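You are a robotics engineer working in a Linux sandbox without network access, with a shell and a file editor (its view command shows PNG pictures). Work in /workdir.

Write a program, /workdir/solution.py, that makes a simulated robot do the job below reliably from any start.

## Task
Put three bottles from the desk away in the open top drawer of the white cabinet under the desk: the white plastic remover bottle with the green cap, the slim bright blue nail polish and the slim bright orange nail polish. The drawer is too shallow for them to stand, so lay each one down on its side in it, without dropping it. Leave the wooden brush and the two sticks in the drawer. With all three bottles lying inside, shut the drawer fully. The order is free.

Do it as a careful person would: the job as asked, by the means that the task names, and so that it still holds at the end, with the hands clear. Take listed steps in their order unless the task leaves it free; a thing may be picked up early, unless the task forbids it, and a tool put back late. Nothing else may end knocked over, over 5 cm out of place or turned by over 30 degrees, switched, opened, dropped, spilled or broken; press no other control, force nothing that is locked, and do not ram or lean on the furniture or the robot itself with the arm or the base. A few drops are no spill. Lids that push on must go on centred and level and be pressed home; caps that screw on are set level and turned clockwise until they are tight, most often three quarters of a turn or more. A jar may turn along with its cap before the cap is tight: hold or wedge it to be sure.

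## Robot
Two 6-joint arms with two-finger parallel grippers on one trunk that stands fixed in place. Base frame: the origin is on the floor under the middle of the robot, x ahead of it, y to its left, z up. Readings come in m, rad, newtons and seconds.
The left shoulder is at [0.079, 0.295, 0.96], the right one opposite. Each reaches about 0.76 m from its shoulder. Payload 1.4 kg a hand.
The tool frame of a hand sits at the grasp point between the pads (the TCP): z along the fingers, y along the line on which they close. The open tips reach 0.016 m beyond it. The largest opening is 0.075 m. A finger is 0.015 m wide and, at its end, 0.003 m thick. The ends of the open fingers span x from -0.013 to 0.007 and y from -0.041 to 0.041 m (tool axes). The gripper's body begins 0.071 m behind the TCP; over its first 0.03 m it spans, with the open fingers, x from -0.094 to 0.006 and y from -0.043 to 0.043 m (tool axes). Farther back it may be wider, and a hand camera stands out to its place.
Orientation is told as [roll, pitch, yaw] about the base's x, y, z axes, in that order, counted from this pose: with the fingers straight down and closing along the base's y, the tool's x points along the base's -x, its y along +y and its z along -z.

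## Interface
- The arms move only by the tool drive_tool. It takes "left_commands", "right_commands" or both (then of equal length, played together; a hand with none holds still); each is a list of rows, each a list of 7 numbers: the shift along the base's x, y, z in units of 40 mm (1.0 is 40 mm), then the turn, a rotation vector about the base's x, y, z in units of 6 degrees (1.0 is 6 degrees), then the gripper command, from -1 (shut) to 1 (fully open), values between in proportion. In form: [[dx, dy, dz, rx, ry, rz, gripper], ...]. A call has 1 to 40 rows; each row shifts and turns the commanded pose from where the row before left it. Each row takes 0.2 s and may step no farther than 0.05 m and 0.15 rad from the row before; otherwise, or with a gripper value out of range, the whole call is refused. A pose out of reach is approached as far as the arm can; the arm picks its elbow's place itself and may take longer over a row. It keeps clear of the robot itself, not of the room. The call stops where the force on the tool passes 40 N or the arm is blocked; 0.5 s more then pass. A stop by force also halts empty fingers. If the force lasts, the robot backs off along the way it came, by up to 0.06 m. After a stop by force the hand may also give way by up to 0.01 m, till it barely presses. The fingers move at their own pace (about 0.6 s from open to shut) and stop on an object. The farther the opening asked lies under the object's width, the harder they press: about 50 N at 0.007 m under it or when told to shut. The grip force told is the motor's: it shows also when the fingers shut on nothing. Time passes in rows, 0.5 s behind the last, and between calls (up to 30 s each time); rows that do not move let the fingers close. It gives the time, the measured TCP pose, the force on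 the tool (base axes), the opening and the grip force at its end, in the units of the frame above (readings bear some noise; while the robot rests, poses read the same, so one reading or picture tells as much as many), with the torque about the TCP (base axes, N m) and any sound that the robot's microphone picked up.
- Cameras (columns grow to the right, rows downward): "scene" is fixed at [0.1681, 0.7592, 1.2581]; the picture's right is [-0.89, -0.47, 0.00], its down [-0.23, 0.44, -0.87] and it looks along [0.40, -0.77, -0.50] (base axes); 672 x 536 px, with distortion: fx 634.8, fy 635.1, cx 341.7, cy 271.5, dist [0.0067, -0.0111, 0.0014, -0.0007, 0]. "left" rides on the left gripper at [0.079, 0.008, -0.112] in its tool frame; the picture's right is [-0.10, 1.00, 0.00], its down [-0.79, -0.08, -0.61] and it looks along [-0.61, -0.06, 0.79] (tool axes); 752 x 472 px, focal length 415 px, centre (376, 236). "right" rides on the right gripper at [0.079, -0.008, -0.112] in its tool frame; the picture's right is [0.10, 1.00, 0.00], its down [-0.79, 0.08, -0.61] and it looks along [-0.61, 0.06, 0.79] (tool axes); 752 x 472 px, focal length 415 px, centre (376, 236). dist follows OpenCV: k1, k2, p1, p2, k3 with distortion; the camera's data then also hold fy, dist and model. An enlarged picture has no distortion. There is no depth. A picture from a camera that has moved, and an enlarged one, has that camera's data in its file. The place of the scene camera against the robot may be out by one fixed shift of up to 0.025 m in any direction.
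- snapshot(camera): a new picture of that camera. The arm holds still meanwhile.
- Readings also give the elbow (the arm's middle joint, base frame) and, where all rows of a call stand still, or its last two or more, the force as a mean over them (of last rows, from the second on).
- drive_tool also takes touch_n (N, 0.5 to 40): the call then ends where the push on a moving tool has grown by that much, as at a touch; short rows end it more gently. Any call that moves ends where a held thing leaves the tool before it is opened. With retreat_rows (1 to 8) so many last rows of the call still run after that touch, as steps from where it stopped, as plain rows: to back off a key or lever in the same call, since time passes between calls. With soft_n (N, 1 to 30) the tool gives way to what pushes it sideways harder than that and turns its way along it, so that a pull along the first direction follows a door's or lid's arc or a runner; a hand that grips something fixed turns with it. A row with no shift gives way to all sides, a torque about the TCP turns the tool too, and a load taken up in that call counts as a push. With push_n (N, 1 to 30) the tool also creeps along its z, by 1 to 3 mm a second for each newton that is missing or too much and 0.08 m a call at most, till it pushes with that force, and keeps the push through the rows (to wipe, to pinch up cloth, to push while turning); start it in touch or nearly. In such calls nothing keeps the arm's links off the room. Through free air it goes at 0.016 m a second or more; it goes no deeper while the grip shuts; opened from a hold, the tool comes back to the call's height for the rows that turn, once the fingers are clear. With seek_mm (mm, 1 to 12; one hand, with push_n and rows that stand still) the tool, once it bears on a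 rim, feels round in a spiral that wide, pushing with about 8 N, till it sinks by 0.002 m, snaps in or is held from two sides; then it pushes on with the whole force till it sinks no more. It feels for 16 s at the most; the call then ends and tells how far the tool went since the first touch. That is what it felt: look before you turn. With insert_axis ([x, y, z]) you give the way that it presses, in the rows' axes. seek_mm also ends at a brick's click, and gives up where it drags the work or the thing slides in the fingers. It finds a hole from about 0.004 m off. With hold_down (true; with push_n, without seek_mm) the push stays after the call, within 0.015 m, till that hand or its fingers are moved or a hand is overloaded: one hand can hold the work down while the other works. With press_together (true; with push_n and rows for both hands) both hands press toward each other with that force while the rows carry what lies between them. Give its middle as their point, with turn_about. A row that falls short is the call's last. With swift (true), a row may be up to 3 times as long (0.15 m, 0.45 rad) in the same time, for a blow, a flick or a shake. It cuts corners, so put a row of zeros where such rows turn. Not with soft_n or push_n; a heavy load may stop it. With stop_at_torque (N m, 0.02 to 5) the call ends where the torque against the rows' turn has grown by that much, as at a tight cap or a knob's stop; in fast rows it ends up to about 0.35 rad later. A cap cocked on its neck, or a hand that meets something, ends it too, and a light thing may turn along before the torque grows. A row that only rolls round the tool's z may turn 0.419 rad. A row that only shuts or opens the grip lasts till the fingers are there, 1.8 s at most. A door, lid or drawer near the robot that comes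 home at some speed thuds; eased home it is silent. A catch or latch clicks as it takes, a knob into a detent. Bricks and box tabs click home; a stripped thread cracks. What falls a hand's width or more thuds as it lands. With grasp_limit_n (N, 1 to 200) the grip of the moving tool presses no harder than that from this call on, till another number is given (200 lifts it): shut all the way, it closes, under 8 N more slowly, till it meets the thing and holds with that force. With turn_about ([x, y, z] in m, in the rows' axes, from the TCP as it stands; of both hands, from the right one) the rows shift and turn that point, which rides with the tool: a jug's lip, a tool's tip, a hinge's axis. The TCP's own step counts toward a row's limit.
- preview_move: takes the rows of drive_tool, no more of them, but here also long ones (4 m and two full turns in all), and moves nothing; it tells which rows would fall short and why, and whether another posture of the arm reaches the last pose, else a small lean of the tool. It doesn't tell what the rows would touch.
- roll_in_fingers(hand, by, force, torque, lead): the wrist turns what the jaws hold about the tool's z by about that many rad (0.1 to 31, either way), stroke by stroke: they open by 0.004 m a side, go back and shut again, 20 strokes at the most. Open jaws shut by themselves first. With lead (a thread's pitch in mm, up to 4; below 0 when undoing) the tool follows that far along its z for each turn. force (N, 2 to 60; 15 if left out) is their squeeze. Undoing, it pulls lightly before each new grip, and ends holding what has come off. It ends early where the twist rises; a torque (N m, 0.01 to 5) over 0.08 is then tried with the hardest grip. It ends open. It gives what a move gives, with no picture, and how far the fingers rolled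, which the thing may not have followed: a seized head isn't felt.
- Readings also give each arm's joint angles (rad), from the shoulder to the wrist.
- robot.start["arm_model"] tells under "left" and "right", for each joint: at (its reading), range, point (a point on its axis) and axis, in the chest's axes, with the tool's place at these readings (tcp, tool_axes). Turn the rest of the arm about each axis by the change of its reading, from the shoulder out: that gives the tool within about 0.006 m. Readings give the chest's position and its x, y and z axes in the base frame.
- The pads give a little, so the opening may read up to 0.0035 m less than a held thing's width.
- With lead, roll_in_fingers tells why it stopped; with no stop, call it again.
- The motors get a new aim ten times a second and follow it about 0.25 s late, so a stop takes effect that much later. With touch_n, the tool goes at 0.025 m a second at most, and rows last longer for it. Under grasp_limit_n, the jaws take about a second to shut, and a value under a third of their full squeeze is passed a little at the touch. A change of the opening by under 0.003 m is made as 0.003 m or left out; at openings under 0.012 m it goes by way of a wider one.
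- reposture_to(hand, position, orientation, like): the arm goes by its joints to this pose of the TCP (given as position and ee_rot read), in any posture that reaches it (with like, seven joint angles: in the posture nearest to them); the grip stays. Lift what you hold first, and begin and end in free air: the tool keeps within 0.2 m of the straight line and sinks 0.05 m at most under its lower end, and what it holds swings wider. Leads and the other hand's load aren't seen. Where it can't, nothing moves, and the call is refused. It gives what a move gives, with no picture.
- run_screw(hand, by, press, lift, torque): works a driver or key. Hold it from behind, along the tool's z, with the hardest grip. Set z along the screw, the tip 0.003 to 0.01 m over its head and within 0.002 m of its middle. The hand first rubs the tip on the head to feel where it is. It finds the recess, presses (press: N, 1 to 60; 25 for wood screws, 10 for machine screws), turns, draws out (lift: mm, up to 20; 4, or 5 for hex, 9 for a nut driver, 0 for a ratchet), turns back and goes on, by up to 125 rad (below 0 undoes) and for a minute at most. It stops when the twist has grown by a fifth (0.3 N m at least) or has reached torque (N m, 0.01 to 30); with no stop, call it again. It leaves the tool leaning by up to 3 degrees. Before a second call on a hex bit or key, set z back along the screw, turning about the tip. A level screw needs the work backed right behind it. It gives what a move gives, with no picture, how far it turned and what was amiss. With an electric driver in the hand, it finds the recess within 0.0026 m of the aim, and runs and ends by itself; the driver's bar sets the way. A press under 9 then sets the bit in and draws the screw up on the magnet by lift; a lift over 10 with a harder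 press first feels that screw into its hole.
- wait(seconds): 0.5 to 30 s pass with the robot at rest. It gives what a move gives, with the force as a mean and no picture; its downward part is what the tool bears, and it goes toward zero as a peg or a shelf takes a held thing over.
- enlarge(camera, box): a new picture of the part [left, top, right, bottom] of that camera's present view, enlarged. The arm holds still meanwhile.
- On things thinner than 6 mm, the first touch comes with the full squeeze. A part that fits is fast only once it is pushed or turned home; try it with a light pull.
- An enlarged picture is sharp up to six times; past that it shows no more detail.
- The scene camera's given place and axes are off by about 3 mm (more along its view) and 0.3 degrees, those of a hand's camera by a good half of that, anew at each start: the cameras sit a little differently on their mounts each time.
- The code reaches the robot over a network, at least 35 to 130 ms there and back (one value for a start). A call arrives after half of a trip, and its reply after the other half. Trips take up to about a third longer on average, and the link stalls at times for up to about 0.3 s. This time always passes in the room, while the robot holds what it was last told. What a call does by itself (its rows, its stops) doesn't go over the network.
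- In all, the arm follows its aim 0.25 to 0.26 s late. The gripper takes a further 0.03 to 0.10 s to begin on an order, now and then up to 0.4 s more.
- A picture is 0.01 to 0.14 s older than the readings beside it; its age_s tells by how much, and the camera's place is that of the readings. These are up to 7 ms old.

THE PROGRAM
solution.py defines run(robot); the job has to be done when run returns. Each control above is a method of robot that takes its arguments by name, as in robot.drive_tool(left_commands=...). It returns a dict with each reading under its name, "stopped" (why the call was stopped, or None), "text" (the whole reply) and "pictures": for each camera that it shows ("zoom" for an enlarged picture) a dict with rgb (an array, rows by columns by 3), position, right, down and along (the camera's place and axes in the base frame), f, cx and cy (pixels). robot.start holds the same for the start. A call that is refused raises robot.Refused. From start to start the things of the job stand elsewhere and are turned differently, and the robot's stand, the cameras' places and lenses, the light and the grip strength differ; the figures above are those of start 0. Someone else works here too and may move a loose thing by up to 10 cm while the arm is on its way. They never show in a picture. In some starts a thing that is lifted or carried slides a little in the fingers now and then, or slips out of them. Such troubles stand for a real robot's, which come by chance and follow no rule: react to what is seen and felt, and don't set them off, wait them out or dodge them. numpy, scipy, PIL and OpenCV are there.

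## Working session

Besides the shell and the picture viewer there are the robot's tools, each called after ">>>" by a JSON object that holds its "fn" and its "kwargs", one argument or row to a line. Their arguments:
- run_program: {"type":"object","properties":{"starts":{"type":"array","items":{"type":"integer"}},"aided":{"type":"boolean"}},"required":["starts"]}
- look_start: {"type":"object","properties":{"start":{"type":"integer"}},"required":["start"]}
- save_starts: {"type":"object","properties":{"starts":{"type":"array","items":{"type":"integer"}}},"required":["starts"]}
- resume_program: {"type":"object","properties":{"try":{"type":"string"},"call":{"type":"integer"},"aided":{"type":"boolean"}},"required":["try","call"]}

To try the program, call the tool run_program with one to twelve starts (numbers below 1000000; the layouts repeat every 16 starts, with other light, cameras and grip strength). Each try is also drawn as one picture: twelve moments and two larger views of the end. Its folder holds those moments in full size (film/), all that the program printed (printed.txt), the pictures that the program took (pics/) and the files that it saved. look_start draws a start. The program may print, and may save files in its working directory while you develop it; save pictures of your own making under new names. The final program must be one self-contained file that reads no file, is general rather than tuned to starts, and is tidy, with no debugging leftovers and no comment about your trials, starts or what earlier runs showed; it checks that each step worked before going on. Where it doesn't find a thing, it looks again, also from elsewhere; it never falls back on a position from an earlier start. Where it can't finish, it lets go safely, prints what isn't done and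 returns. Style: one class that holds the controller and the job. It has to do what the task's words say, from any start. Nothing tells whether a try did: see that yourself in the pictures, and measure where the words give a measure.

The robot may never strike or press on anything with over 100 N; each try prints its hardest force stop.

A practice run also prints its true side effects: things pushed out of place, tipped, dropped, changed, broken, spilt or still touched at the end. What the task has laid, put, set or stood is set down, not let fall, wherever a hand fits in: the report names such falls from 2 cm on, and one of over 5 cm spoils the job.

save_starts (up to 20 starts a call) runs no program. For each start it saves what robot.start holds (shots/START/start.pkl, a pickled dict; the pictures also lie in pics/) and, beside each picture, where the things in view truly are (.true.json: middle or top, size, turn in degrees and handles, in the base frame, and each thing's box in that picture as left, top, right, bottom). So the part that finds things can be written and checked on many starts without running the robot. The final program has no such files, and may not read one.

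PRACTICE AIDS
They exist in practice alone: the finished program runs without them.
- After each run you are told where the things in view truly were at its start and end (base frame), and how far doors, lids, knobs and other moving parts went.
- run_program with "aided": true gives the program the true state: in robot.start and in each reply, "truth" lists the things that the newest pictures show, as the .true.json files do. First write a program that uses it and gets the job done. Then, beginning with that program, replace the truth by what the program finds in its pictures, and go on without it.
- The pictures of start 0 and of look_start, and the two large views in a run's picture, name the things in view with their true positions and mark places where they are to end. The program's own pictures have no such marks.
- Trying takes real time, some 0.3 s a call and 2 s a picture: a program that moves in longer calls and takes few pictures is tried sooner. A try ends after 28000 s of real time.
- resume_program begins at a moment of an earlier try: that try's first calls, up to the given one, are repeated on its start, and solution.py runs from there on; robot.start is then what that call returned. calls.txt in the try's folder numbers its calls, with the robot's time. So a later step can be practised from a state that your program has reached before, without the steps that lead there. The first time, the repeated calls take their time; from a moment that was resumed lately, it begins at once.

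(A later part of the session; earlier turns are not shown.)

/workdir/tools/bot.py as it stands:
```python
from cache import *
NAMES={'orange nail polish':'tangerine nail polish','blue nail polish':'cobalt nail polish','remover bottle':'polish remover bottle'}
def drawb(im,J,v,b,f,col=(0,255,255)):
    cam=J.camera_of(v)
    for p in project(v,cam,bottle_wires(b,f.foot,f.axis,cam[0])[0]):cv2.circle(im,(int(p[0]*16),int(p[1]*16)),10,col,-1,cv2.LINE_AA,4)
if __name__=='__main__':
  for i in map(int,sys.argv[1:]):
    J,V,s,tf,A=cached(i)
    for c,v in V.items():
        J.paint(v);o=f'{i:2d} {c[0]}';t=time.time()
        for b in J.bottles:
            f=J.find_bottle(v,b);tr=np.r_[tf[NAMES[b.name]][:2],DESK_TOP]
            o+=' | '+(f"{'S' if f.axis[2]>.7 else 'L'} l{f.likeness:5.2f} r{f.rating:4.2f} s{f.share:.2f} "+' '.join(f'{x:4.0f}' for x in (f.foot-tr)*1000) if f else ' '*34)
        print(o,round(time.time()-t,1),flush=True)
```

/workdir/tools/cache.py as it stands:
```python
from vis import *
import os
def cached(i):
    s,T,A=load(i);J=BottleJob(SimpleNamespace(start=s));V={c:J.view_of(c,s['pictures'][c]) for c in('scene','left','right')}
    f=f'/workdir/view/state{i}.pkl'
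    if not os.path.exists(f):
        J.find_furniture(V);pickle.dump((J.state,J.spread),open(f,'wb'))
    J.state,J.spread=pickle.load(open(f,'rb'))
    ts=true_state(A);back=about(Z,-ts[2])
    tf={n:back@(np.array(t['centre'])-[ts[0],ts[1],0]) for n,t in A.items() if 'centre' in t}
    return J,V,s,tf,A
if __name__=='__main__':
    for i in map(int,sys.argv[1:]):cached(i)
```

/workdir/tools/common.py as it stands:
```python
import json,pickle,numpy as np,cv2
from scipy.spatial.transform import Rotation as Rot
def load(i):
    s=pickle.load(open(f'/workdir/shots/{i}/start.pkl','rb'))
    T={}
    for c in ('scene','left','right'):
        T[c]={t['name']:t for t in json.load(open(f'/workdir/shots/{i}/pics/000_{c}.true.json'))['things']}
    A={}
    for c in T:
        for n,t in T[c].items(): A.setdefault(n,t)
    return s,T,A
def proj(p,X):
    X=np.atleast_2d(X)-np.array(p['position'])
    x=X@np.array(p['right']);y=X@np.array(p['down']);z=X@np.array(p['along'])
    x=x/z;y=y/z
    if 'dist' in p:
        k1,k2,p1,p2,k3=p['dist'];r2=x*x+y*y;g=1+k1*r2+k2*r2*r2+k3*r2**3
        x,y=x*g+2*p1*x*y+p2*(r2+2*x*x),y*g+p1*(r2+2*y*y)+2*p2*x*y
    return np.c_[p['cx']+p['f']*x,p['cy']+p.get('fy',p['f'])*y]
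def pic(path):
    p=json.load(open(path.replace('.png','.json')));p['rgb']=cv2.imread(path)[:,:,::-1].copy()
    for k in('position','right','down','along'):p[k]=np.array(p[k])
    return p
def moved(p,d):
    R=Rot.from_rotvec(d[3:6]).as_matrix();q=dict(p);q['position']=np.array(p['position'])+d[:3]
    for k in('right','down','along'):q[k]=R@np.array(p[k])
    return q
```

```bash
cd /workdir; cat src/e_plan.py src/f_move.py
```

```text
    # Planning.

    def grasp_solids(self, hand, bottle):
        """What is in the way of a grasp; fingertips may come near to what a bottle lies on."""
        solids = self.room_solids(hand, without=bottle, floor=FLOOR - 0.016)
        if bottle.axis[2] < 0.7 and bottle.foot[2] > DESK_TOP:
            solids[0].centre[2] -= 0.012
        return solids

    def grasps(self, hand, bottle):
        """Clear ways to take hold of a bottle by its body, each with its cost."""
        standing = bottle.axis[2] > 0.7
        slants = np.arange(45, 96, 5) if standing else np.r_[70:111:10, 250:291:10]
        spins = np.arange(-70, 71, 10) if standing else np.arange(-45, 46, 7.5)
        holds = bottle.holds if standing else bottle.middle + np.array([-0.15, 0, 0.15]) * bottle.middle
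        openings = [bottle.opening, 2 * bottle.radius + 0.02]
        slant, spin, hold, depth = (a.ravel() for a in np.meshgrid(
            np.radians(slants), np.radians(spins), holds, bottle.depths))
        heading = self.heading_to(hand, bottle.foot)
        inward = about(Z, heading) @ X if standing else -Z
        inward = unit(inward - bottle.axis * (inward @ bottle.axis))
        inward = rotated(about(bottle.axis, spin), inward)
        sine, cosine = np.sin(slant)[:, None], np.cos(slant)[:, None]
        z = np.abs(sine) * inward - cosine * bottle.axis
        x = -np.sign(sine) * cosine * inward - sine * bottle.axis
        axes = np.stack([x, np.cross(z, x), z], axis=-1)
        place = bottle.foot + hold[:, None] * bottle.axis - depth[:, None] * inward
        back = -0.075 * z if standing else 0.03 * Z - 0.05 * z
        way_in = self.line(hand, place, axes, back)
        lift = self.line(hand, place, axes, 0.025 * Z - 0.01 * z, 2)
        room = np.minimum(joint_room(way_in).min(axis=-1), joint_room(lift).min(axis=-1))
        solids, found = self.grasp_solids(hand, bottle), []
        reachable = np.flatnonzero(room > 0)
        for opening in openings:
            clear = gap(self.arm_balls(hand, way_in[reachable], opening), solids).min(axis=-1)
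            for i, margin in zip(reachable, clear):
                if margin > 0.004:
                    cost = (8 * shortfall(margin, 0.022) + shortfall(room[i], 0.3)
                            + 0.4 * spin[i] ** 2 + 12 * abs(hold[i] - bottle.middle)
                            + 40 * (depth[i] - bottle.depths[0]) + 25 * (openings[0] - opening))
                    found.append(SimpleNamespace(
                        hand=hand, bottle=bottle, place=place[i], axes=axes[i], back=back[i],
                        opening=opening, cost=cost, margin=margin,
                        slant=slant[i],
                        foot=(bottle.foot - place[i]) @ axes[i], axis=bottle.axis @ axes[i]))
        return sorted(found, key=lambda grasp: grasp.cost)

    def judge_beds(self, grasp, choices, solids, reserved):
        """Cost of laying the held bottle down at each (x, y, heading, tilt, lean)."""
        bottle, hand = grasp.bottle, grasp.hand
        x, y, heading, tilt, lean = choices.T
        down = unit(Z - grasp.axis * grasp.axis[2])
        held = np.stack([grasp.axis, np.cross(-down, grasp.axis), -down])
        axes = about(Z, heading) @ about(-Y, tilt) @ about(X, lean) @ held
        axis = rotated(axes, grasp.axis)
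        load = bottle_balls(bottle, grasp.foot, grasp.axis)
        opening = 2 * bottle.radius + 0.012
        gripper = hand_balls(hand, opening)
        tips = gripper[:, 2] > -0.012
        under = [(part[:, 3] - axes[:, 2] @ part[:, :3].T).max(axis=1)
                 for part in (load, gripper[tips], gripper[~tips])]
        place = np.c_[x, y, 0 * x] - rotated(axes, grasp.foot + grasp.axis * bottle.length / 2)
        place[:, 2] = FLOOR + np.maximum(under[0], under[1])
        foot = place + rotated(axes, grasp.foot)
        fall = foot[:, 2] + bottle.middle * axis[:, 2] - FLOOR - bottle.radius
        heel = place[:, 2] - under[2] - FLOOR
        rise = 0.075 * Z - 0.025 * axes[:, :, 2] * [2, 2, 1]
        way_out = self.line(hand, place, axes, rise, 4)
        sinking = np.clip(place[:, 2] - FLOOR - under[1], 0, fall + 0.004)
        way_out[:, 0] = self.joints_for(hand, place - sinking[:, None] * Z, axes)
        pressed = self.joints_for(hand, place - (sinking[:, None] + 0.008) * Z, axes)
        room = np.minimum(joint_room(way_out).min(axis=-1), joint_room(pressed))
        cost = (shortfall(room, 0.3) + 90 * fall + 2 * tilt ** 2 + 2 * lean ** 2
                + 3 * shortfall(heel, 0.015))
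        cost[(room < 0) | (heel < 0.004) | (fall > 0.016)] = np.inf
        margin = np.zeros(len(cost))
        live = np.flatnonzero(np.isfinite(cost))
        lying = np.concatenate([place[live, None] + load[:, :3] @ transposed(axes[live]),
                                np.broadcast_to(load[:, 3:], (len(live), len(load), 1))], axis=-1)
        margin[live] = gap(lying, solids + reserved)
        for steps in (slice(0, 1), slice(1, None)):
            live = live[margin[live] > 0.002]
            balls = self.arm_balls(hand, way_out[live, steps], opening, load)
            margin[live] = np.minimum(margin[live], gap(balls, solids).min(axis=-1))
        cost = np.where(margin > 0.002, cost + 10 * shortfall(margin, 0.022), np.inf)
        return SimpleNamespace(cost=cost, margin=margin, fall=fall, place=place, axes=axes,
                               rise=rise, foot=foot, axis=axis)

    def bed_for(self, grasp, reserved, near=None):
        """The best place and pose in the drawer for a bottle that is held like this, or None."""
        solids = self.room_solids(grasp.hand, without=grasp.bottle, floor=FLOOR - 0.04)
        side = INNER_HALF - grasp.bottle.radius
        low = np.array([INNER_FRONT - self.out + grasp.bottle.radius, -side, -7, 0, -0.5])
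        high = np.array([-0.03, side, 7, 0.35, 0.5])
        spread = np.array([0.015, 0.02, 0.2, 0.1, 0.12])
        choices = self.random.uniform(low, high, (5000, 5))
        if near is not None:
            choices[:300] = near + self.random.normal(size=(300, 5)) * spread / 3
        for scale in (1, 0.5, 0.3, 0.15):
            choices = np.clip(choices, low, high)
            cost = self.judge_beds(grasp, choices, solids, reserved).cost
            if near is not None:
                cost += np.minimum(0.1 * (((choices - near) / spread) ** 2).sum(axis=1), 1.5)
            best = choices[np.argsort(cost)[:min(12, np.isfinite(cost).sum())]]
            if not len(best):
                return None
            noise = self.random.normal(size=(30, len(best), 5)) * spread
            choices = np.vstack([best, *(best + scale * noise)])
        judged = self.judge_beds(grasp, best[:1], solids, reserved)
        return SimpleNamespace(choice=best[0], **{k: v[0] for k, v in vars(judged).items()})

    def plan_for(self, bottle, reserved=()):
        """The cheapest pair of a grasp and a bed for this bottle, or None."""
        best, reserved = None, list(reserved)
        for hand in SIDE:
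            change = 0.3 * (hand != self.hand)
            slants = {}
            for grasp in self.grasps(hand, bottle):
                slants.setdefault(grasp.slant, grasp)
            for grasp in sorted(slants.values(), key=lambda g: g.cost + abs(np.cos(g.slant)))[:5]:
                if best and grasp.cost + change + 0.4 > best.cost:
                    continue
                bed = self.bed_for(grasp, reserved)
                if bed and (best is None or grasp.cost + bed.cost + change < best.cost):
                    best = SimpleNamespace(grasp=grasp, bed=bed, reserved=reserved,
                                           cost=grasp.cost + bed.cost + change)
        return best

    # Moving.

    def send(self, hand, path, **options):
        """Command these joint angles, one set a row. Gives whether all of them were played."""
        for first in range(0, len(path), 40):
            place, axes = chain(hand, np.vstack([self.aim[hand], path[first:first + 40]]))[-1]
            turns = Rotation.from_matrix(axes[1:] @ transposed(axes[:-1])).as_rotvec(degrees=True)
            grip = np.full(len(turns), np.clip(2 * self.opening[hand] / WIDE_OPEN - 1, -1, 1))
            rows = np.c_[np.diff(place, axis=0) / 0.04, turns / 6, grip]
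            self.reading = self.robot.drive_tool(**{hand + "_commands": rows.tolist()}, **options)
            if self.reading["stopped"] or "out of reach" in self.reading["text"]:
                self.aim[hand], self.strain[hand] = self.joints(hand), np.zeros(6)
                return False
            for q in path[first:first + 40]:
                strain = self.strain[hand] + q - self.aim[hand]
                self.aim[hand], self.strain[hand] = q, np.clip(strain, -JOINT_STICK, JOINT_STICK)
        return True

    def play(self, hand, path, speed):
        """Move the joints as the path tells, starting and ending gently, at about that speed.

        A joint sticks till its aim leads it by some strain, so that lead is added.
        """
        path = spaced(np.vstack([self.joints(hand), path]), 0.01)
        place, axes = chain(hand, path)[-1]
        turns = Rotation.from_matrix(axes[1:] @ transposed(axes[:-1])).magnitude()
        steps = np.maximum(np.linalg.norm(np.diff(place, axis=0), axis=1), 0.27 * turns)
        way = np.r_[0, np.cumsum(steps + 1e-9)]
        pace = np.minimum(np.arange(1, 4 + way[-1] / (0.2 * speed)), 3)
        pace = np.minimum(pace, pace[::-1])
        stations = np.r_[0, np.cumsum(pace)] / pace.sum() * way[-1]
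        path = np.stack([np.interp(stations, way, q) for q in path.T], axis=1)
        strain, aims = self.strain[hand], []
        offset = self.aim[hand] - strain - path[0]
        for q, step in zip(path[1:], np.diff(path, axis=0)):
            strain = np.clip(strain + np.clip(6 * step, -0.012, 0.012), -JOINT_STICK, JOINT_STICK)
            aims.append(q + offset + strain)
        return self.send(hand, np.array(aims))

    def set_fingers(self, hand, opening, **options):
        self.opening[hand] = opening
        self.send(hand, np.tile(self.aim[hand], (2, 1)), **options)

    def check_motion(self, done):
        """Raise a setback if the held bottle has gone or something has stopped the arm."""
        grasp = self.grip
        if grasp and self.reading[grasp.hand + "_opening"] < grasp.bottle.cap[0][1]:
            self.grip = grasp.bottle.foot = None
            raise Setback(f"the {grasp.bottle.name} slipped out of the fingers")
        if not done and self.reading["stopped"]:
            raise Setback(f"the arm was stopped: {self.reading['stopped']}")

    def settle(self, hand, q, tolerance):
        """The joints are soft and stick, so aim beyond what is missing till the tool is there."""
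        place, axes = self.tool(hand, q)
        for _ in range(5):
            now, now_axes = self.tool(hand)
            twist = Rotation.from_matrix(axes @ now_axes.T).magnitude()
            if max(np.linalg.norm(place - now), 0.1 * twist) < tolerance:
                return
            self.check_motion(self.play(hand, q, 0.1))

    def slide(self, hand, place, axes, speed=0.05, tolerance=0.002):
        """Go straight to a pose nearby."""
        start, start_axes = self.tool(hand)
        share = np.linspace(0, 1, 8)[:, None]
        twist = Rotation.from_matrix(axes @ start_axes.T).as_rotvec()
        path = self.joints_for(hand, start + share * (place - start), turn(share * twist) @ start_axes)
        if joint_room(path[-1]) < -0.06:
            raise Setback("the place is out of reach")
        self.check_motion(self.play(hand, path, speed))
        self.settle(hand, path[-1], tolerance)

    def route(self, hand, goal):
        """A curve in the joints to the goal that keeps clear of everything."""
        start, grasp = self.joints(hand), self.grip
        load = grasp and bottle_balls(grasp.bottle, grasp.foot, grasp.axis)
        opening = max(self.reading[hand + "_opening"], self.opening[hand])
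        solids = self.room_solids(hand, without=grasp and grasp.bottle)
        s = (1 - np.cos(np.linspace(0, np.pi, 24)))[:, None] / 2
        shapes = 4 * s * (1 - s) * np.c_[1 + 0 * s, 4 * s - 2]

        def judge(bends):
            q = start + s * (goal - start) + shapes @ bends
            balls = self.arm_balls(hand, q, opening, load)
            clear = gap(balls, solids)
            strides = np.linalg.norm(np.gradient(balls[..., ::9, :3], axis=1), axis=-1).max(axis=-1)
            toll = 1 + 12 * shortfall(clear, 0.055) + 20 * shortfall(joint_room(q) + 0.1, 0.12)
            if grasp:
                x, y, _ = self.tool(hand, q)[0].transpose(2, 0, 1)
                aside = np.maximum(np.abs(y) - INNER_HALF, INNER_FRONT - self.out - x)
                toll += 10 * np.clip(np.minimum(aside, DESK_EDGE - x) + 0.02, 0, 0.1)
            least = min(0.015, clear[0, [0, -1]].min() - 0.003)
            return (strides * toll).sum(axis=1) + 100 * np.maximum(least - clear.min(axis=1), 0), q, clear

        best = np.zeros((1, 2, 6))
        for width in (0.35, 0.25, 0.15, 0.1, 0.06, 0.04):
            noise = self.random.normal(size=(48, 2, 6)) * [[1], [0.5]] * self.random.random((48, 1, 1))
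            bends = np.vstack([best, np.resize(best, noise.shape) + width * noise])
            cost, paths, clear = judge(bends)
            best = bends[np.argsort(cost)[:4]]
        path, clear = paths[cost.argmin()], clear[cost.argmin()]
        if clear.min() < min(0.008, clear[[0, -1]].min() - 0.004):
            raise Setback("there is no clear way for the arm")
        return path

    def travel(self, hand, goal, tolerance=0.004):
        path = self.route(hand, goal)
        self.check_motion(self.play(hand, path, 0.1 if self.grip else 0.13))
        self.settle(hand, goal, tolerance)

    def use(self, hand):
        """Make room for this hand by parking the other."""
        if hand != self.hand:
            self.travel(OTHER[hand], self.parked(OTHER[hand]), 0.03)
            self.hand = hand

    def look_at(self, hand, target, distance, pitch, aside=0.0):
        """Take a picture of a point with the hand's camera, the fingers clear of the view."""
        offset, lens = self.mounts[hand]
        sight = lens @ unit(np.array([0, -0.33, 1]))
        swing, tilt, scale = (a.ravel() for a in np.meshgrid(
            np.linspace(-0.6, 0.6, 9), np.linspace(-0.3, 0.3, 5), (0.85, 1, 1.15)))
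        axes = tool_axes(self.heading_to(hand, target) / 2 + aside + swing, pitch + tilt)
        place = target - rotated(axes, offset + distance * scale[:, None] * sight)
        q = self.joints_for(hand, place, axes)
        clear = gap(self.arm_balls(hand, q, WIDE_OPEN), self.room_solids(hand))
        cost = (swing ** 2 + 3 * tilt ** 2 + 2 * np.abs(scale - 1) + 5 * shortfall(clear, 0.06)
                + shortfall(joint_room(q), 0.25))
        cost[(clear < 0.025) | (joint_room(q) < 0)] = np.inf
        if not np.isfinite(cost.min()):
            return None
        self.opening[hand] = WIDE_OPEN
        self.travel(hand, q[cost.argmin()], 0.03)
        return self.look(hand)
```

```bash
cd /workdir; cat src/g_job.py tools/dev.py
```

```text
    # The steps of the job.

    def stowed(self, bottle):
        """Whether the bottle was last seen lying on its side inside the drawer."""
        if bottle.foot is None:
            return False
        x, y, z = (bottle.foot + np.outer([0, bottle.length], bottle.axis)).T
        return (abs(bottle.axis[2]) < 0.3 and z.max() < FLOOR + bottle.radius + 0.02
                and np.abs(y).max() < INNER_HALF + 0.005 and x.min() > INNER_FRONT - self.out - 0.005)

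    def get_bearings(self):
        pictures = self.robot.start["pictures"]
        for _ in range(3):
            views = {camera: self.view_of(camera, picture) for camera, picture in pictures.items()}
            if self.find_furniture(views):
                break
            for hand in SIDE:
                place, axes = self.read_pose(hand)
                place += [-0.03, 0.04 * SIDE[hand], 0.02]
                self.play(hand, solve_joints(hand, place, axes), 0.1)
            pictures = {camera: self.robot.snapshot(camera=camera)["pictures"][camera]
                        for camera in pictures}
        else:
            raise Setback("the desk and the open drawer were not found")
        for camera in (*SIDE, "scene"):
            self.paint(views[camera])
            self.update_bottles(views[camera])
            if camera in SIDE:
                self.update_contents(views[camera])

    def survey(self, hand):
        """Look into the drawer and over the desk, and search on for any bottle not seen."""
        self.use(hand)
        middle = np.array([-self.out / 2 - 0.01, 0, FLOOR])
        places = [(middle, 0.5, 0, 0)]
        places += [(np.array([0.06, y, DESK_TOP + 0.03]), 0.36, 0.45, aside)
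                   for y, aside in ((0, 0), (0.15, 0.4), (-0.15, -0.4), (0, 0.7), (0, -0.7))]
        places += [(middle + [0.12, y, 0], 0.4, 0.35, 0) for y in (0.08, -0.08)]
        missing = {bottle.name for bottle in self.bottles}
        for i, place in enumerate(places):
            view = self.look_at(hand, *place)
            views = [view] if view else []
            if i < 2:
                views.insert(0, self.look("scene"))
            for view in views:
                missing -= {bottle.name for bottle in self.update_bottles(view)}
                if view.camera == hand:
                    self.update_contents(view)
            if not missing:
                return
        for bottle in self.bottles:
            if bottle.name in missing:
                bottle.foot = None

    def next_plan(self):
        """Plan for the bottle nearest to the robot, and keep a bed free for the largest one."""
        waiting = sorted((b for b in self.bottles if b.foot is not None and not self.stowed(b)),
                         key=lambda bottle: bottle.foot[0])
        largest = max(waiting, key=lambda bottle: bottle.length, default=None)
        self.planning, best, reserved = True, None, []
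        if len(waiting) > 1 and largest.length > POLISH["length"]:
            everything = self.bottles
            self.bottles = [b for b in everything if self.stowed(b)]
            plan = self.plan_for(largest)
            self.bottles = everything
            if plan:
                bed, reach = plan.bed, plan.bed.axes[:, 1] * (largest.radius + 0.018)
                reserved = [rod(bed.foot, bed.foot + largest.length * bed.axis, largest.radius + 0.004),
                            rod(bed.place - reach, bed.place + reach, 0.015)]
        for bottle in waiting:
            kept = [] if bottle is largest else reserved
            plan = self.plan_for(bottle, kept) or (kept and self.plan_for(bottle))
            if plan and (best is None or plan.cost < best.cost):
                best = plan
            if best and best.cost < 4:
                break
        self.planning = False
        return best

    def take(self, grasp):
        """Close in on the bottle, looking twice on the way, then grip and lift it."""
        hand, bottle = grasp.hand, grasp.bottle
        self.opening[hand] = grasp.opening
        self.travel(hand, self.joints_for(hand, grasp.place + grasp.back, grasp.axes))
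        for share in (0.5, 0):
            foot, axis = bottle.foot, bottle.axis
            view = self.look(hand)
            if self.in_sight(view, bottle) and not any(b is bottle for b in self.update_bottles(view)):
                raise Setback(f"the {bottle.name} is no longer where it was")
            if np.linalg.norm(bottle.foot - foot) > 0.02 or bottle.axis @ axis < 0.95:
                raise Setback(f"the {bottle.name} has been moved")
            if axis[2] < 0.7:
                grasp.axes = about(Z, np.cross(axis, bottle.axis)[2]) @ grasp.axes
            grasp.place = bottle.foot - grasp.axes @ grasp.foot
            way_in = self.line(hand, grasp.place, grasp.axes, grasp.back)
            if gap(self.arm_balls(hand, way_in, grasp.opening), self.grasp_solids(hand, bottle)).min() < 0:
                raise Setback(f"something is in the way of the {bottle.name}")
            if share == 0:
                self.slide(hand, grasp.place + 0.2 * grasp.back, grasp.axes)
            self.slide(hand, grasp.place + share * grasp.back, grasp.axes)
        self.set_fingers(hand, 0, grasp_limit_n=bottle.force)
        self.reading = self.robot.wait(seconds=0.5)
        if not 0.8 < self.reading[hand + "_opening"] / (2 * bottle.radius) < 1.12:
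            raise Setback(f"the fingers did not close on the {bottle.name}")
        place, axes = self.tool(hand)
        grasp.foot, grasp.axis = (bottle.foot - place) @ axes * [1, 0, 1], unit(bottle.axis @ axes * [1, 0, 1])
        grasp.place, grasp.axes, self.grip = place, axes, grasp
        self.slide(hand, place + 0.025 * Z - 0.01 * axes[:, 2], axes, tolerance=0.006)

    def set_down(self, place, axes, rise):
        """Lower the held bottle till it rests, ease it out of the fingers and rise."""
        hand, bottle = self.grip.hand, self.grip.bottle
        self.slide(hand, place + 0.4 * rise, axes, tolerance=0.003)
        self.slide(hand, place + 0.014 * Z, axes, tolerance=0.003)
        stalls = 0
        while stalls < 2:
            now = self.tool(hand)[0]
            if now[2] < place[2] - 0.02:
                raise Setback("the bottle found nothing to rest on")
            if stalls == 0:
                unloaded = self.aim[hand], self.strain[hand]
            lower = np.r_[(place[:2] + now[:2]) / 2, now[2] - 0.006]
            self.check_motion(self.play(hand, self.joints_for(hand, lower, axes), 0.05))
            stalls = stalls + 1 if now[2] - self.tool(hand)[0][2] < 0.0025 else 0
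        self.send(hand, unloaded[0][None])
        self.strain[hand] = unloaded[1]
        self.spread[3, 3] += 0.004 ** 2
        self.set_fingers(hand, 0, grasp_limit_n=3)
        grasp, self.grip = self.grip, None
        self.set_fingers(hand, 2 * bottle.radius + 0.012)
        place, axes = self.tool(hand)
        bottle.foot, bottle.axis = place + axes @ grasp.foot, axes @ grasp.axis
        self.slide(hand, place + rise, axes, tolerance=0.01)

    def lay_down(self, plan):
        """Carry the held bottle over its bed, check bed and grip there, and set it down."""
        grasp, hand = self.grip, self.grip.hand
        bed = plan.bed
        for _ in range(4):
            self.travel(hand, self.joints_for(hand, bed.place + bed.rise, bed.axes), 0.006)
            view = self.look(hand)
            self.update_grip(view)
            grasp.bottle.foot = self.tool(hand)[0] + self.tool(hand)[1] @ grasp.foot
            grasp.bottle.axis = self.tool(hand)[1] @ grasp.axis
            self.update_bottles(view)
            self.update_contents(view)
            old, bed = bed, self.bed_for(grasp, plan.reserved, near=bed.choice)
            if bed is None:
                raise Setback(f"there is no room for the {grasp.bottle.name}")
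            if np.linalg.norm(bed.place - old.place) < 0.025 and np.trace(bed.axes @ old.axes.T) > 2.9:
                self.set_down(bed.place, bed.axes, bed.rise)
                return
        raise Setback(f"the {grasp.bottle.name} does not stay put in the fingers")

    def back_off(self):
        """After a setback, put back what is held, open the fingers and draw the hand away."""
        hand, grasp = self.hand, self.grip
        if grasp:
            self.travel(hand, self.joints_for(hand, grasp.place + 0.04 * Z, grasp.axes))
            self.set_down(grasp.place, grasp.axes, grasp.back)
            return
        if self.reading[hand + "_opening"] < 0.055:
            self.set_fingers(hand, min(self.reading[hand + "_opening"] + 0.02, WIDE_OPEN))
        place, axes = self.tool(hand)
        way = self.line(hand, place, axes, 0.02 * Z - 0.05 * axes[:, 2])
        clear = gap(self.arm_balls(hand, way, self.opening[hand]), self.room_solids(hand))
        if clear[0] < 0.03 and clear[-1] > clear[0] and joint_room(way).min() > 0:
            self.slide(hand, *self.tool(hand, way[-1]), tolerance=0.02)

    def stow_bottles(self):
        near = min(SIDE, key=lambda hand: np.linalg.norm(self.frames(hand, np.zeros(6))[0][0][:2]))
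        self.survey(near)
        for _ in range(12):
            if all(map(self.stowed, self.bottles)):
                return
            plan = self.next_plan()
            try:
                if plan is None:
                    self.survey(OTHER[self.hand])
                    continue
                if plan.grasp.hand != self.hand:
                    self.use(plan.grasp.hand)
                    self.look_at(self.hand, np.array([-self.out / 2, 0, FLOOR]), 0.45, 0)
                self.take(plan.grasp)
                self.lay_down(plan)
            except Setback as setback:
                print(f"Trying again: {setback}.")
                self.back_off()
            self.survey(self.hand)
        if not all(map(self.stowed, self.bottles)):
            raise Setback("not all bottles could be put away")

    def plan_push(self, hand):
        """Where to set the shut fingertips on the drawer's face, and how to turn the hand on the way."""
        start = max(self.out, 0.01)
        outs = np.r_[start + STAND_OFF, np.linspace(start, 0, 6), -0.02]
        solids = fixed_solids() + outer_solids() + self.robot_solids(hand)
        tips = np.flatnonzero(hand_balls(hand, 0)[:, 2] > -0.03)

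        def joints_at(choice, out):
            share = np.clip(1 - out / start, 0, 1)[:, None]
            angles = choice[..., None, 1:4] * (1 - share) + choice[..., None, 4:] * share
            axes = tool_axes(*np.moveaxis(angles, -1, 0))
            tip = np.stack(np.broadcast_arrays(-out, choice[..., :1], PUSH_HEIGHT), axis=-1)
            return self.joints_for(hand, tip - rotated(axes, FINGERTIP), axes)

        def judge(choices):
            q = joints_at(choices, outs)
            room = joint_room(q).min(axis=1)
            live = np.flatnonzero(room > 0)
            balls = self.arm_balls(hand, q[live, :-1], 0)
            on_drawer = balls + np.minimum(outs[:-1], start)[:, None, None] * [1, 0, 0, 0]
            clear = np.minimum(gap(np.delete(balls, tips, axis=2), solids),
                               gap(np.delete(on_drawer, tips, axis=2), drawer_solids(0))).min(axis=1)
            ahead = (on_drawer[:, :, tips, 0] * (on_drawer[:, :, tips, 2] < PANEL_TOP + 0.01)).max(axis=(1, 2))
            square = self.tool(hand, q[live])[1][..., 0, 2].mean(axis=1)
            cost = np.full(len(choices), np.inf)
            cost[live] = (8 * shortfall(clear, 0.025) + 3 * shortfall(room[live], 0.4) + 100 * ahead
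                          + 4 * np.abs(choices[live, 0]) + 2 * shortfall(square, 0.9)
                          + 0.2 * ((choices[live, 1:4] - choices[live, 4:]) ** 2).sum(axis=1)
                          + 100 * (clear < 0.006))
            return cost

        low, high = np.array([[-0.17, -1.3, -0.2, -1.8, -1, 0.4, -1.8], [0.17, 1.3, 1.2, 1.8, 1, 1.4, 1.8]])
        choices = self.random.uniform(low, high, (4000, 7))
        for scale in (0.15, 0.1, 0.07, 0.04, 0.02, 0.01, 0):
            cost = judge(choices)
            best = choices[np.argsort(cost)[:12]]
            noise = self.random.normal(size=(25, 12, 7)) * (high - low) * scale
            choices = np.clip(np.vstack([best, *(best + noise)]), low, high)
        return SimpleNamespace(hand=hand, cost=cost.min(), start=outs[0],
                               joints_at=lambda out: joints_at(best[0], np.atleast_1d(out)))

    def move_drawer(self, out):
        """Note that the drawer, with all that is in it, has been pushed to this place."""
        shift = (self.out - out) * X
        for box in self.contents:
            box.centre = box.centre + shift
        for bottle in filter(self.stowed, self.bottles):
            bottle.foot = bottle.foot + shift
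        self.state[3] = out
        self.spread[3, 3] += 0.005 ** 2

    def push_drawer(self, force):
        """Push the drawer slowly by its face, and press it home with about that force."""
        self.planning = True
        push = min((self.plan_push(hand) for hand in SIDE), key=lambda push: push.cost)
        self.planning = False
        if push.cost > 100:
            raise Setback("no hand can reach to shut the drawer")
        hand, aimed = push.hand, self.out + STAND_OFF
        if hand != self.hand:
            self.use(hand)
            self.look_at(hand, np.array([-self.out / 2, 0, FLOOR]), 0.45, 0)
        self.set_fingers(hand, 0, grasp_limit_n=20)
        self.travel(hand, push.joints_at(aimed)[0])
        self.look(hand)
        self.settle(hand, push.joints_at(aimed)[0], 0.003)

        def tip_out():
            place, axes = self.tool(hand)
            return -(place + axes @ FINGERTIP)[0]

        reached, idle = tip_out(), 0
        while idle < 0.06:
            stride = np.clip(reached / 3, 0.004, 0.06)
            path = push.joints_at(np.linspace(reached, reached - stride, 5))
            done = self.play(hand, path[1:] + 0.7 * (self.joints(hand) - path[0]), 0.05)
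            before, reached = reached, tip_out()
            idle = idle + stride if before - reached < 0.2 * stride else 0
            resistance = -about(Z, self.state[2])[:, 0] @ self.reading[hand + "_ft_force"]
            if not done or resistance > (force if reached < 0.008 and idle else 34):
                break
        self.move_drawer(np.clip(reached, 0, self.out))
        way_back = push.joints_at(np.linspace(reached, min(reached + idle + 0.08, push.start), 5))
        self.check_motion(self.play(hand, way_back, 0.06))

    def shut_drawer(self):
        for force in (14, 26, 34):
            self.push_drawer(force)
            view = self.look_at(self.hand, np.array([-self.out, 0, PANEL_TOP]), 0.3, 0.3)
            if view and view.merit and self.out < 0.003:
                return
        raise Setback("the drawer does not shut fully")

    def run(self):
        try:
            self.get_bearings()
            self.stow_bottles()
            self.shut_drawer()
            self.travel(self.hand, self.parked(self.hand), 0.03)
        except Setback as setback:
            print(f"Not done: {setback}.")


def run(robot):
    BottleJob(robot).run()


# ---- development harness ----
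import pickle, time, traceback
np.set_printoptions(precision=1, suppress=True, linewidth=220)
_LOG = open("log.txt", "a")
_T0 = time.time()
_NAMES = {'orange nail polish': 'tangerine nail polish', 'blue nail polish': 'cobalt nail polish', 'remover bottle': 'polish remover bottle'}
_REC = []
def say(*a):
    print(*a, file=_LOG, flush=True)
class Spy:
    def __init__(s, robot):
        s.r = robot; s.start = robot.start; s.Refused = robot.Refused; s.n = 0; s.pics = 0; s.truth = {}; s.job = None
    def __getattr__(s, name):
        def call(**kw):
            r = getattr(s.r, name)(**kw); s.n += 1
            if name in ('snapshot', 'enlarge'): s.pics += 1; s.last = r
            if r.get('truth'):
                t = r['truth']
                s.truth = t
            if name == 'drive_tool':
                h = 'left' if 'left_commands' in kw else 'right'; J = s.job
                old = J.reading; J.reading = r; p, R = J.tool(h); q = J.joints(h); J.reading = old
                rows = np.array(kw[h + '_commands'])
                odd = {k: v for k, v in r.items() if k not in ('text', 'pictures', 'truth', 'clock') and not k.startswith(('left_', 'right_', 'chest')) and 'joints allow' not in k and 'so far' not in k and v}
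                say(f"   #{s.n} t{r['clock']:.0f} {h[0]} n{len(rows)} d", rows[:, :3].sum(0) * 40, 'at', p * 1000, 'F', r[h + '_ft_force'], f"op {r[h + '_opening'] * 1000:.1f} g{r[h + '_gripper_force']}", {k: v for k, v in kw.items() if 'commands' not in k} or '', odd or '')
            return r
        return call
def _wrap(name, after=None, before=None):
    f = getattr(BottleJob, name)
    def g(self, *a, **k):
        if before: before(self, *a, **k)
        t = time.time(); r = f(self, *a, **k)
        if after: after(self, r, time.time() - t, *a, **k)
        return r
    setattr(BottleJob, name, g)
def _fit(f):
    return 'none' if not f else f"{'S' if f.axis[2] > .7 else 'L'} l{f.likeness:.2f}/{f.in_sight:.2f} r{f.rating:.2f} s{f.share:.2f} {f.foot * 1000} {np.round(f.axis * 100).astype(int)}"
def _plan(p):
    if not p: return 'NONE'
    g, b = p.grasp, p.bed
    return f"{g.bottle.name} {g.hand} cost {p.cost:.2f} slant {np.degrees(g.slant):.0f} foot {g.foot * 1000} op {g.opening:.3f} gm {g.margin * 1000:.0f} | " + _bed(b)
def _bed(b):
    return 'NO BED' if not b else f"bed {b.choice[:2] * 1000} hd {(np.degrees(b.choice[2]) + 180) % 360 - 180:.0f} tilt {np.degrees(b.choice[3]):.0f} lean {np.degrees(b.choice[4]):.0f} m {b.margin * 1000:.0f} fall {b.fall * 1000:.0f} place {b.place * 1000}"
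def _looked(J, v, dt, cam):
    f = J.last_fit; R = J.robot
    say(f"  LOOK {cam} pic{R.pics} ({dt:.1f}s) merit {v.merit:.0f}", f and f"hits {f.hits:.0f} share {f.share:.2f} prior {f.hits - f.merit:.1f}", 'out', round(J.out * 1000, 1), 'tool moved', (J.tool(cam)[0] - J._before) * 1000 if cam in SIDE else '')
    _REC.append(dict(n=R.pics, cam=cam, pic={k: x for k, x in R.last['pictures'][cam].items() if k != 'rgb'}, state=J.state.copy(), spread=J.spread.copy(), slack=v.slack, reading={k: x for k, x in J.reading.items() if k not in ('pictures', 'truth')}, truth=R.last.get('truth'), whites=dict(J.whites), mounts=J.mounts, prior=J._prior,
                     bottles=[(b.foot, b.axis) for b in J.bottles], grip=J.grip and (J.grip.bottle.name, J.grip.foot, J.grip.axis), contents=[vars(c) for c in J.contents]))
def _prelook(J, cam):
    J._before = J.tool(cam)[0] if cam in SIDE else 0; J._prior = (J.state.copy(), J.spread.copy())
_wrap('look', _looked, _prelook)
_FITS = []
_fe = fit_edges
def fit_edges(view, model, guess, reaches):
    f = _fe(view, model, guess, reaches)
    if f and len(reaches) == 5: _FITS.append(f)
    return f
_wrap('register', lambda J, r, dt, v: setattr(J, 'last_fit', max(_FITS, key=lambda f: f.merit, default=None)), lambda J, v: _FITS.clear())
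_wrap('fit_bottle', lambda J, r, dt, *a, **k: r and J.last_fits.append(r))
_clear = lambda J, *a: setattr(J, 'last_fits', [])
_wrap('confirm_bottle', lambda J, r, dt, v, b: J.last_fits and say('     ', b.name[:4], 'CONF ' + _fit(r) if r else 'unconf ' + ' / '.join(map(_fit, J.last_fits))), _clear)
_wrap('update_grip', None, _clear)
_wrap('find_bottle', lambda J, r, dt, v, b: r and say('     ', b.name[:4], 'OK ' + _fit(r)), _clear)
_wrap('update_grip', lambda J, r, dt, v: say('      grip', _fit(J.last_fits and J.last_fits[0]), 'now', J.grip.foot * 1000, np.round(J.grip.axis * 100)), lambda J, v: say('      grip was', J.grip.foot * 1000, np.round(J.grip.axis * 100)))
_wrap('update_contents', lambda J, r, dt, v: say('      contents', ' '.join(f"{c.centre[:2] * 1000}{c.half * 2000}" for c in J.contents)))
_wrap('next_plan', lambda J, r, dt: say(f'PLAN ({dt:.0f}s)', _plan(r)))
_wrap('bed_for', lambda J, r, dt, g, res, near=None: near is not None and say('  REBED', _bed(r)))
_wrap('route', lambda J, r, dt, h, goal: say(f'  route {h} ({dt:.1f}s) to', J.tool(h, goal)[0] * 1000, 'q', np.round(np.degrees(goal)), 'clear', np.round(gap(J.arm_balls(h, r, J.reading[h + '_opening']), J.room_solids(h, without=J.grip and J.grip.bottle))[[0, 3, 6, 9, 12, 15, 18, 21, 23]] * 1000)))
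_wrap('plan_push', lambda J, r, dt, h: say(f'PUSH {h} ({dt:.1f}s) cost {r.cost:.2f}'))
_wrap('slide', None, lambda J, h, p, R, **k: say('  slide to', p * 1000))
for _n in ('survey', 'take', 'lay_down', 'set_down', 'back_off', 'push_drawer'):
    _wrap(_n, None, lambda J, *a, _n=_n, **k: say(f'{_n.upper()} real {time.time() - _T0:.0f}s'))
_JL = []
_wrap('send', lambda J, r, dt, h, path, **k: _JL.append((h, J._a0, path, J._q0, J.joints(h), bool(J.grip), r, J.robot.n)), lambda J, h, path, **k: (setattr(J, '_a0', J.aim[h].copy()), setattr(J, '_q0', J.joints(h))))
_print = print
def print(*a, **k):
    if 'file' not in k: say('PRINT', *a)
    _print(*a, **k)
def run(robot):
    spy = Spy(robot); J = spy.job = BottleJob(spy)
    try: J.run()
    except Exception: print(traceback.format_exc()[-900:])
    finally:
        pickle.dump(_REC, open('rec.pkl', 'wb')); pickle.dump(_JL, open('joints.pkl', 'wb')); say('END real', round(time.time() - _T0), 'state', J.state[:4] * 1000)
```

```bash
cd /workdir; ls; ls runs 2>/dev/null | tail -20; ls tools; cat tools/show.py tools/multi.py tools/log.sh tools/sum.sh tools/griptruth.py
```

```text
job.py
pics
runs
shots
solution.py
src
start0
tools
view
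008_start1
009_start2
010_start0
010_start4
010_start5
010_start6
011_start4
011_start5
011_start6
011_start7
012_start18
012_start19
012_start24
012_start25
012_start26
012_start27
012_start28
012_start29
012_start30
012_start31
armfit.py
armfit2.py
base.py
bot.py
build.sh
cache.py
calib.py
campose.py
common.py
dev.py
errfit.py
errs.py
fit.py
fric.py
grid.py
griptruth.py
kin.py
log.sh
mont.py
moved.py
multi.py
offline.py
probe.py
prof.py
show.py
sum.sh
track.py
vis.py
from bot import *
import glob
def replay(run):
    d=glob.glob(f'/workdir/runs/{run}*')[0];rec=pickle.load(open(d+'/rec.pkl','rb'));i=int(d.split('start')[-1].split('_')[0])
    s=load(0)[0];files=sorted(f for f in glob.glob(d+'/pics/*.png') if not f.split('/')[-1].startswith('000'))
    def get(n,prior=False):
        r=next(r for r in rec if r['n']==n);J=BottleJob(SimpleNamespace(start=s));J.mounts=r['mounts'];J.reading=r['reading'];J.whites=r['whites']
        J.state,J.spread=r['prior'] if prior else (r['state'],r['spread'])
        f=files[n-1];assert r['cam'] in f.split('/')[-1] or 'zoom' in f,(f,r['cam'])
        p=dict(r['pic'],rgb=cv2.imread(f)[:,:,::-1].copy());v=J.view_of(r['cam'],p)
        if not prior:v.slack=r['slack']
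        for b,(foot,axis) in zip(J.bottles,r['bottles']):b.foot,b.axis=foot,axis
        J.contents=[SimpleNamespace(**c) for c in r['contents']]
        if r['grip']:J.grip=SimpleNamespace(bottle=next(b for b in J.bottles if b.name==r['grip'][0]),foot=r['grip'][1],axis=r['grip'][2],hand=r['cam'])
        J.paint(v);return J,v,p,r
    return get,rec
if __name__=='__main__':
    get,rec=replay(sys.argv[1]);ims=[]
    for n in map(int,sys.argv[2:]):
        J,v,p,r=get(n);im=overlay(J,v,p['rgb'])
        if J.grip and v.camera in SIDE:
            g=J.grip;pl,ax=J.tool(g.hand,v.joints);drawb(im,J,v,g.bottle,SimpleNamespace(foot=pl+ax@g.foot,axis=ax@g.axis),(0,0,255))
        for b in J.update_bottles(v):drawb(im,J,v,b,b)
        cv2.putText(im,str(n),(5,25),0,.8,(0,255,255),2);ims.append(im)
    tile(ims,min(len(ims),2 if len(ims)<=6 else 3),'/workdir/view/a.png',(752,472) if len(ims)<=6 else (564,354))
from show import *
# multi.py run:pic ... ; draws model and last known poses (red)
ims=[]
for a in sys.argv[1:]:
    run,n=a.split(':');get,rec=replay(run);J,v,p,r=get(int(n));im=cv2.cvtColor(p['rgb'],cv2.COLOR_RGB2BGR) if False else overlay(J,v,p['rgb'])
    for b in J.bottles:
        if J.grip and J.grip.bottle is b and v.camera in SIDE:
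            g=J.grip;pl,ax=J.tool(g.hand,v.joints);drawb(im,J,v,b,SimpleNamespace(foot=pl+ax@g.foot,axis=ax@g.axis),(0,0,255))
        elif b.foot is not None:drawb(im,J,v,b,b,(0,0,255))
    cv2.putText(im,a,(5,25),0,.7,(0,255,255),2);ims.append(im)
tile(ims,min(len(ims),2 if len(ims)<=6 else 3),'/workdir/view/a.png',(752,472) if len(ims)<=6 else (564,354))
#!/bin/bash
sed -E "s/\{\"(left|right) joints allow[^]]*\]\}//; s/ +/ /g; s/\[ /[/g" /workdir/runs/$1*/log.txt | cut -c1-${2:-190}
#!/bin/bash
# brief account of runs
for d in /workdir/runs/$1*; do echo "== $(basename $d) $(tail -1 $d/log.txt | cut -c1-14) pics $(grep -c LOOK $d/log.txt)"; sed -E "s/ +/ /g; s/\[ /[/g" $d/log.txt | grep -E "PLAN|PRINT|stopped|heard': '[^c]" | sed -E 's/ nail polish| bottle//; s/ place \[.*//' | cut -c1-${2:-150}; done
from show import *
def true_grip(J,v,r):
    b=J.grip.bottle;T={t['name']:t for t in r['truth']};n=NAMES[b.name];c='lid' if 'remo' in n else n+' brush cap'
    if n not in T:return None
    t=T[n];mid,_=J.from_base(np.array(t['centre']),np.eye(3));pl,ax=J.tool(v.camera,v.joints)
    a0=ax@J.grip.axis;el=np.radians(90-t['tilt']);a=unit(a0*[1,1,0])*np.cos(el)+Z*np.sin(el)
    return (mid-a*(.0665 if 'remo' in n else .029)-pl)@ax,a@ax
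def ang(a):return np.degrees(np.arctan2(-a[2],-a[0]))
if __name__=='__main__':
  for run in sys.argv[1:]:
    get,rec=replay(run)
    for r in rec:
        if not r['grip']:continue
        J,v,p,r=get(r['n']);t=true_grip(J,v,r);g=J.grip
        if t is None:continue
        mid=lambda f,a:(f+a*g.bottle.middle)*1000
        o=f"{run[-2:]}:{r['n']:2d} {g.bottle.name[:4]} true ang {ang(t[1]):3.0f} mid {np.round(mid(*t))} | assumed err {ang(g.axis)-ang(t[1]):3.0f} {np.round(mid(g.foot,g.axis)-mid(*t))}"
        J.update_grip(v);print(o,f"| fit err {ang(g.axis)-ang(t[1]):3.0f} {np.round(mid(g.foot,g.axis)-mid(*t))}")
```

```bash
cd /workdir; tools/log.sh 012_start31 200 | sed -n '/PUSH_DRAWER/,$p'; cat runs/012_start31/printed.txt | tail -5; cat tools/bot.py tools/vis.py tools/moved.py
```

```text
PUSH_DRAWER real 627s
PUSH left (0.5s) cost 2.80
PUSH right (0.5s) cost 3.02
 #132 t336 l n2 d [0. 0. 0.] at [-294.7 47.7 834.9] F [-0.5, 1.2, -1.9] op 0.8 g0.2 {'grasp_limit_n': 20} 
 route left (0.8s) to [-338.6 171.3 563.8] q [-12. 83. 137. -67. 0. -100.] clear [134. 117. 84. 63. 64. 60. 48. 29. 24.]
 #133 t342 l n25 d [-57.3 128.3 -280.9] at [-339.7 169.6 563.8] F [1.3, 0.3, -1.1] op 0.8 g0.1 
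 LOOK left pic30 (1.6s) merit 74 hits 75 share 0.71 prior 0.7 out 300.7 tool moved [-6.5 0.8 1.9]
 #135 t345 l n4 d [19.9 -1.6 3.6] at [-332.3 171.5 566.7] F [-1.2, -0.4, -1.1] op 0.8 g0.0 
 #136 t346 l n4 d [-22.7 -0.2 -9.2] at [-346.4 172.5 561.1] F [0.9, 1.0, 1.3] op 0.8 g0.1 
 #137 t348 l n4 d [23.8 -3.1 9.4] at [-332. 169.2 566.2] F [-1.8, 1.3, -3.9] op 0.8 g0.1 
 #138 t349 l n4 d [-19.6 5.1 -7.6] at [-343.1 173.8 561.5] F [0.4, 0.3, 0.6] op 0.8 g0.0 
 #139 t350 l n4 d [17.4 -5.5 7.7] at [-333.7 168.7 566.2] F [-1.1, 1.8, -1.9] op 0.8 g0.1 
 #140 t353 l n9 d [57.3 3.5 -3.6] at [-297.1 170.6 554.3] F [-3.5, 0.3, 0.1] op 0.5 g0.1 
 #141 t355 l n10 d [52.7 2.1 -1.8] at [-243.6 170.5 552.7] F [-4.0, -0.6, 3.4] op 0.5 g0.1 
 #142 t358 l n9 d [58.7 0.8 4.4] at [-190.4 169.6 552. ] F [-3.4, -1.1, 5.3] op 0.5 g0.0 
 #143 t360 l n9 d [58. 0.8 5. ] at [-133.6 169.3 551.6] F [-6.7, 0.0, 4.6] op 0.5 g0.0 
 #144 t362 l n8 d [38.6 -2.9 4.4] at [-95.5 168.6 552.3] F [-7.0, 0.2, 3.8] op 0.5 g0.1 
 #145 t364 l n6 d [26.5 0.3 3.5] at [-69.9 168.9 553.7] F [-4.1, 0.3, 0.3] op 0.5 g0.0 
 #146 t366 l n5 d [18.3 0.1 2.9] at [-51.7 168.4 554. ] F [-6.7, 1.0, 2.6] op 0.5 g0.0 
 #147 t367 l n5 d [12.4 0.1 2.5] at [-40.7 168.4 554. ] F [-8.9, 0.3, 3.8] op 0.5 g0.0 
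 #148 t369 l n4 d [8.8 0.1 2.3] at [-32.4 168.3 555.4] F [-2.9, -0.2, -1.9] op 0.5 g0.0 
 #149 t370 l n4 d [6.4 1.2 1.7] at [-12. 168.6 571.3] F [-5.0, 1.2, 1.5] op 0.5 g0.0 {'heard': 'click'}
 #150 t372 l n4 d [4.5 1.1 -3.6] at [-11.5 168.2 569.1] F [-14.8, 0.4, 9.2] op 0.5 g0.2 
 #151 t373 l n11 d [-73.2 -2.4 0.7] at [-14.6 166.8 562.7] F [-1.7, 0.4, 0.7] op 0.8 g0.1 {'stopped': 'stopped in row 3 (left hand): the force on the tool passed its limit at 40 N (the readings are fr
PRINT Not done: the arm was stopped: stopped in row 3 (left hand): the force on the tool passed its limit at 40 N (the readings are from after the stop); the commanded pose is now the measured one.
END real 704 state [684.3 15.5 -6.2 0. ]
Trying again: the blue nail polish is no longer where it was.
Trying again: the blue nail polish is no longer where it was.
Trying again: the blue nail polish is no longer where it was.
Not done: the arm was stopped: stopped in row 3 (left hand): the force on the tool passed its limit at 40 N (the readings are from after the stop); the commanded pose is now the measured one.
from cache import *
NAMES={'orange nail polish':'tangerine nail polish','blue nail polish':'cobalt nail polish','remover bottle':'polish remover bottle'}
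def drawb(im,J,v,b,f,col=(0,255,255)):
    cam=J.camera_of(v)
    for p in project(v,cam,bottle_wires(b,f.foot,f.axis,cam[0])[0]):cv2.circle(im,(int(p[0]*16),int(p[1]*16)),10,col,-1,cv2.LINE_AA,4)
if __name__=='__main__':
  for i in map(int,sys.argv[1:]):
    J,V,s,tf,A=cached(i)
    for c,v in V.items():
        J.paint(v);o=f'{i:2d} {c[0]}';t=time.time()
        for b in J.bottles:
            f=J.find_bottle(v,b);tr=np.r_[tf[NAMES[b.name]][:2],DESK_TOP]
            o+=' | '+(f"{'S' if f.axis[2]>.7 else 'L'} l{f.likeness:5.2f} r{f.rating:4.2f} s{f.share:.2f} "+' '.join(f'{x:4.0f}' for x in (f.foot-tr)*1000) if f else ' '*34)
        print(o,round(time.time()-t,1),flush=True)
import sys,time,pickle;sys.path.insert(0,'/workdir/tools');sys.path.insert(0,'/workdir')
from common import load
from job import *
np.set_printoptions(precision=1,suppress=True,linewidth=200)
def overlay(J,v,rgb,gamma=.7):
    im=np.clip(255*(rgb[:,:,::-1]/255.)**gamma,0,255).astype(np.uint8).copy()
    im[~v.free]=im[~v.free]//2+np.array([60,0,0],np.uint8)
    P,T,M=J.wires;P=P-J.out*M;cam=J.camera_of(v);uv=project(v,cam,P);ok=cells(v,uv)[2]&~hidden(cam[0],P,fixed_solids()+drawer_solids(J.out))
    for p in uv[ok]:cv2.circle(im,(int(p[0]*16),int(p[1]*16)),18,(0,255,0),-1,cv2.LINE_AA,4)
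    return im
def true_state(A):
    dr=A['top pedestal drawer'];a=-unit(np.array(dr['axis']));o=np.array(dr['handles'][0])+(.038+dr['now'])*a
    return np.r_[o[0],o[1],np.arctan2(a[1],a[0]),dr['now']]
def tile(ims,cols,out,size=(500,360)):
    ims=[cv2.resize(i,size,interpolation=cv2.INTER_AREA) for i in ims]
    while len(ims)%cols:ims.append(ims[0]*0)
    cv2.imwrite(out,np.vstack([np.hstack(ims[i:i+cols]) for i in range(0,len(ims),cols)]))
if __name__=='__main__':
    ims=[]
    for i in map(int,sys.argv[1:]):
        s,T,A=load(i);J=BottleJob(SimpleNamespace(start=s));t=time.time();ts=true_state(A)
        V={c:J.view_of(c,s['pictures'][c]) for c in('scene','left','right')};ok=J.find_furniture(V)
        print(i,ok,(J.state[:4]-ts)*1000,J.state[22:25]*1000,[round(t[0]) for t in J.tries],[round(t[1][3]*1000) for t in J.tries],round(time.time()-t,1),flush=True)
        for c in V:ims.append(overlay(J,V[c],s['pictures'][c]['rgb']))
    tile(ims[:12],3,'/workdir/view/a.png')
import pickle,glob,sys,numpy as np
for d in sorted(sum((glob.glob(f'/workdir/runs/{a}*') for a in sys.argv[1:]),[])):
    try:rec=pickle.load(open(d+'/rec.pkl','rb'))
    except Exception:continue
    last={};msgs=[]
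    for r in rec:
        now={}
        for t in r['truth'] or []:
            if 'centre' in t and 'cap' not in t['name'] and t['name']!='lid' and 'drawer' not in t['name']:now.setdefault(t['name'],[]).append(np.array(t['centre']))
        if r['state'][3]<.2:break
        for n,ps in now.items():
            for p in ps:
                old=last.setdefault(n,[])
                if old:
                    k=int(np.argmin([np.linalg.norm(p-o) for o in old]));dd=np.linalg.norm(p-old[k])
                    held=r['grip'] and r['grip'][0][:3]==dict(tan='ora',cob='blu',pol='rem').get(n[:3])
                    if dd>.006 and (len(old)>=len(ps) and abs(p[2]-old[k][2])<.05) and not held:msgs.append(f"pic{r['n']} {n} {np.round((p-old[k])*1000)}")
            if len(ps)>=len(last[n]):last[n]=ps
    print(d.split('/')[-1],'; '.join(msgs[:8]))
```

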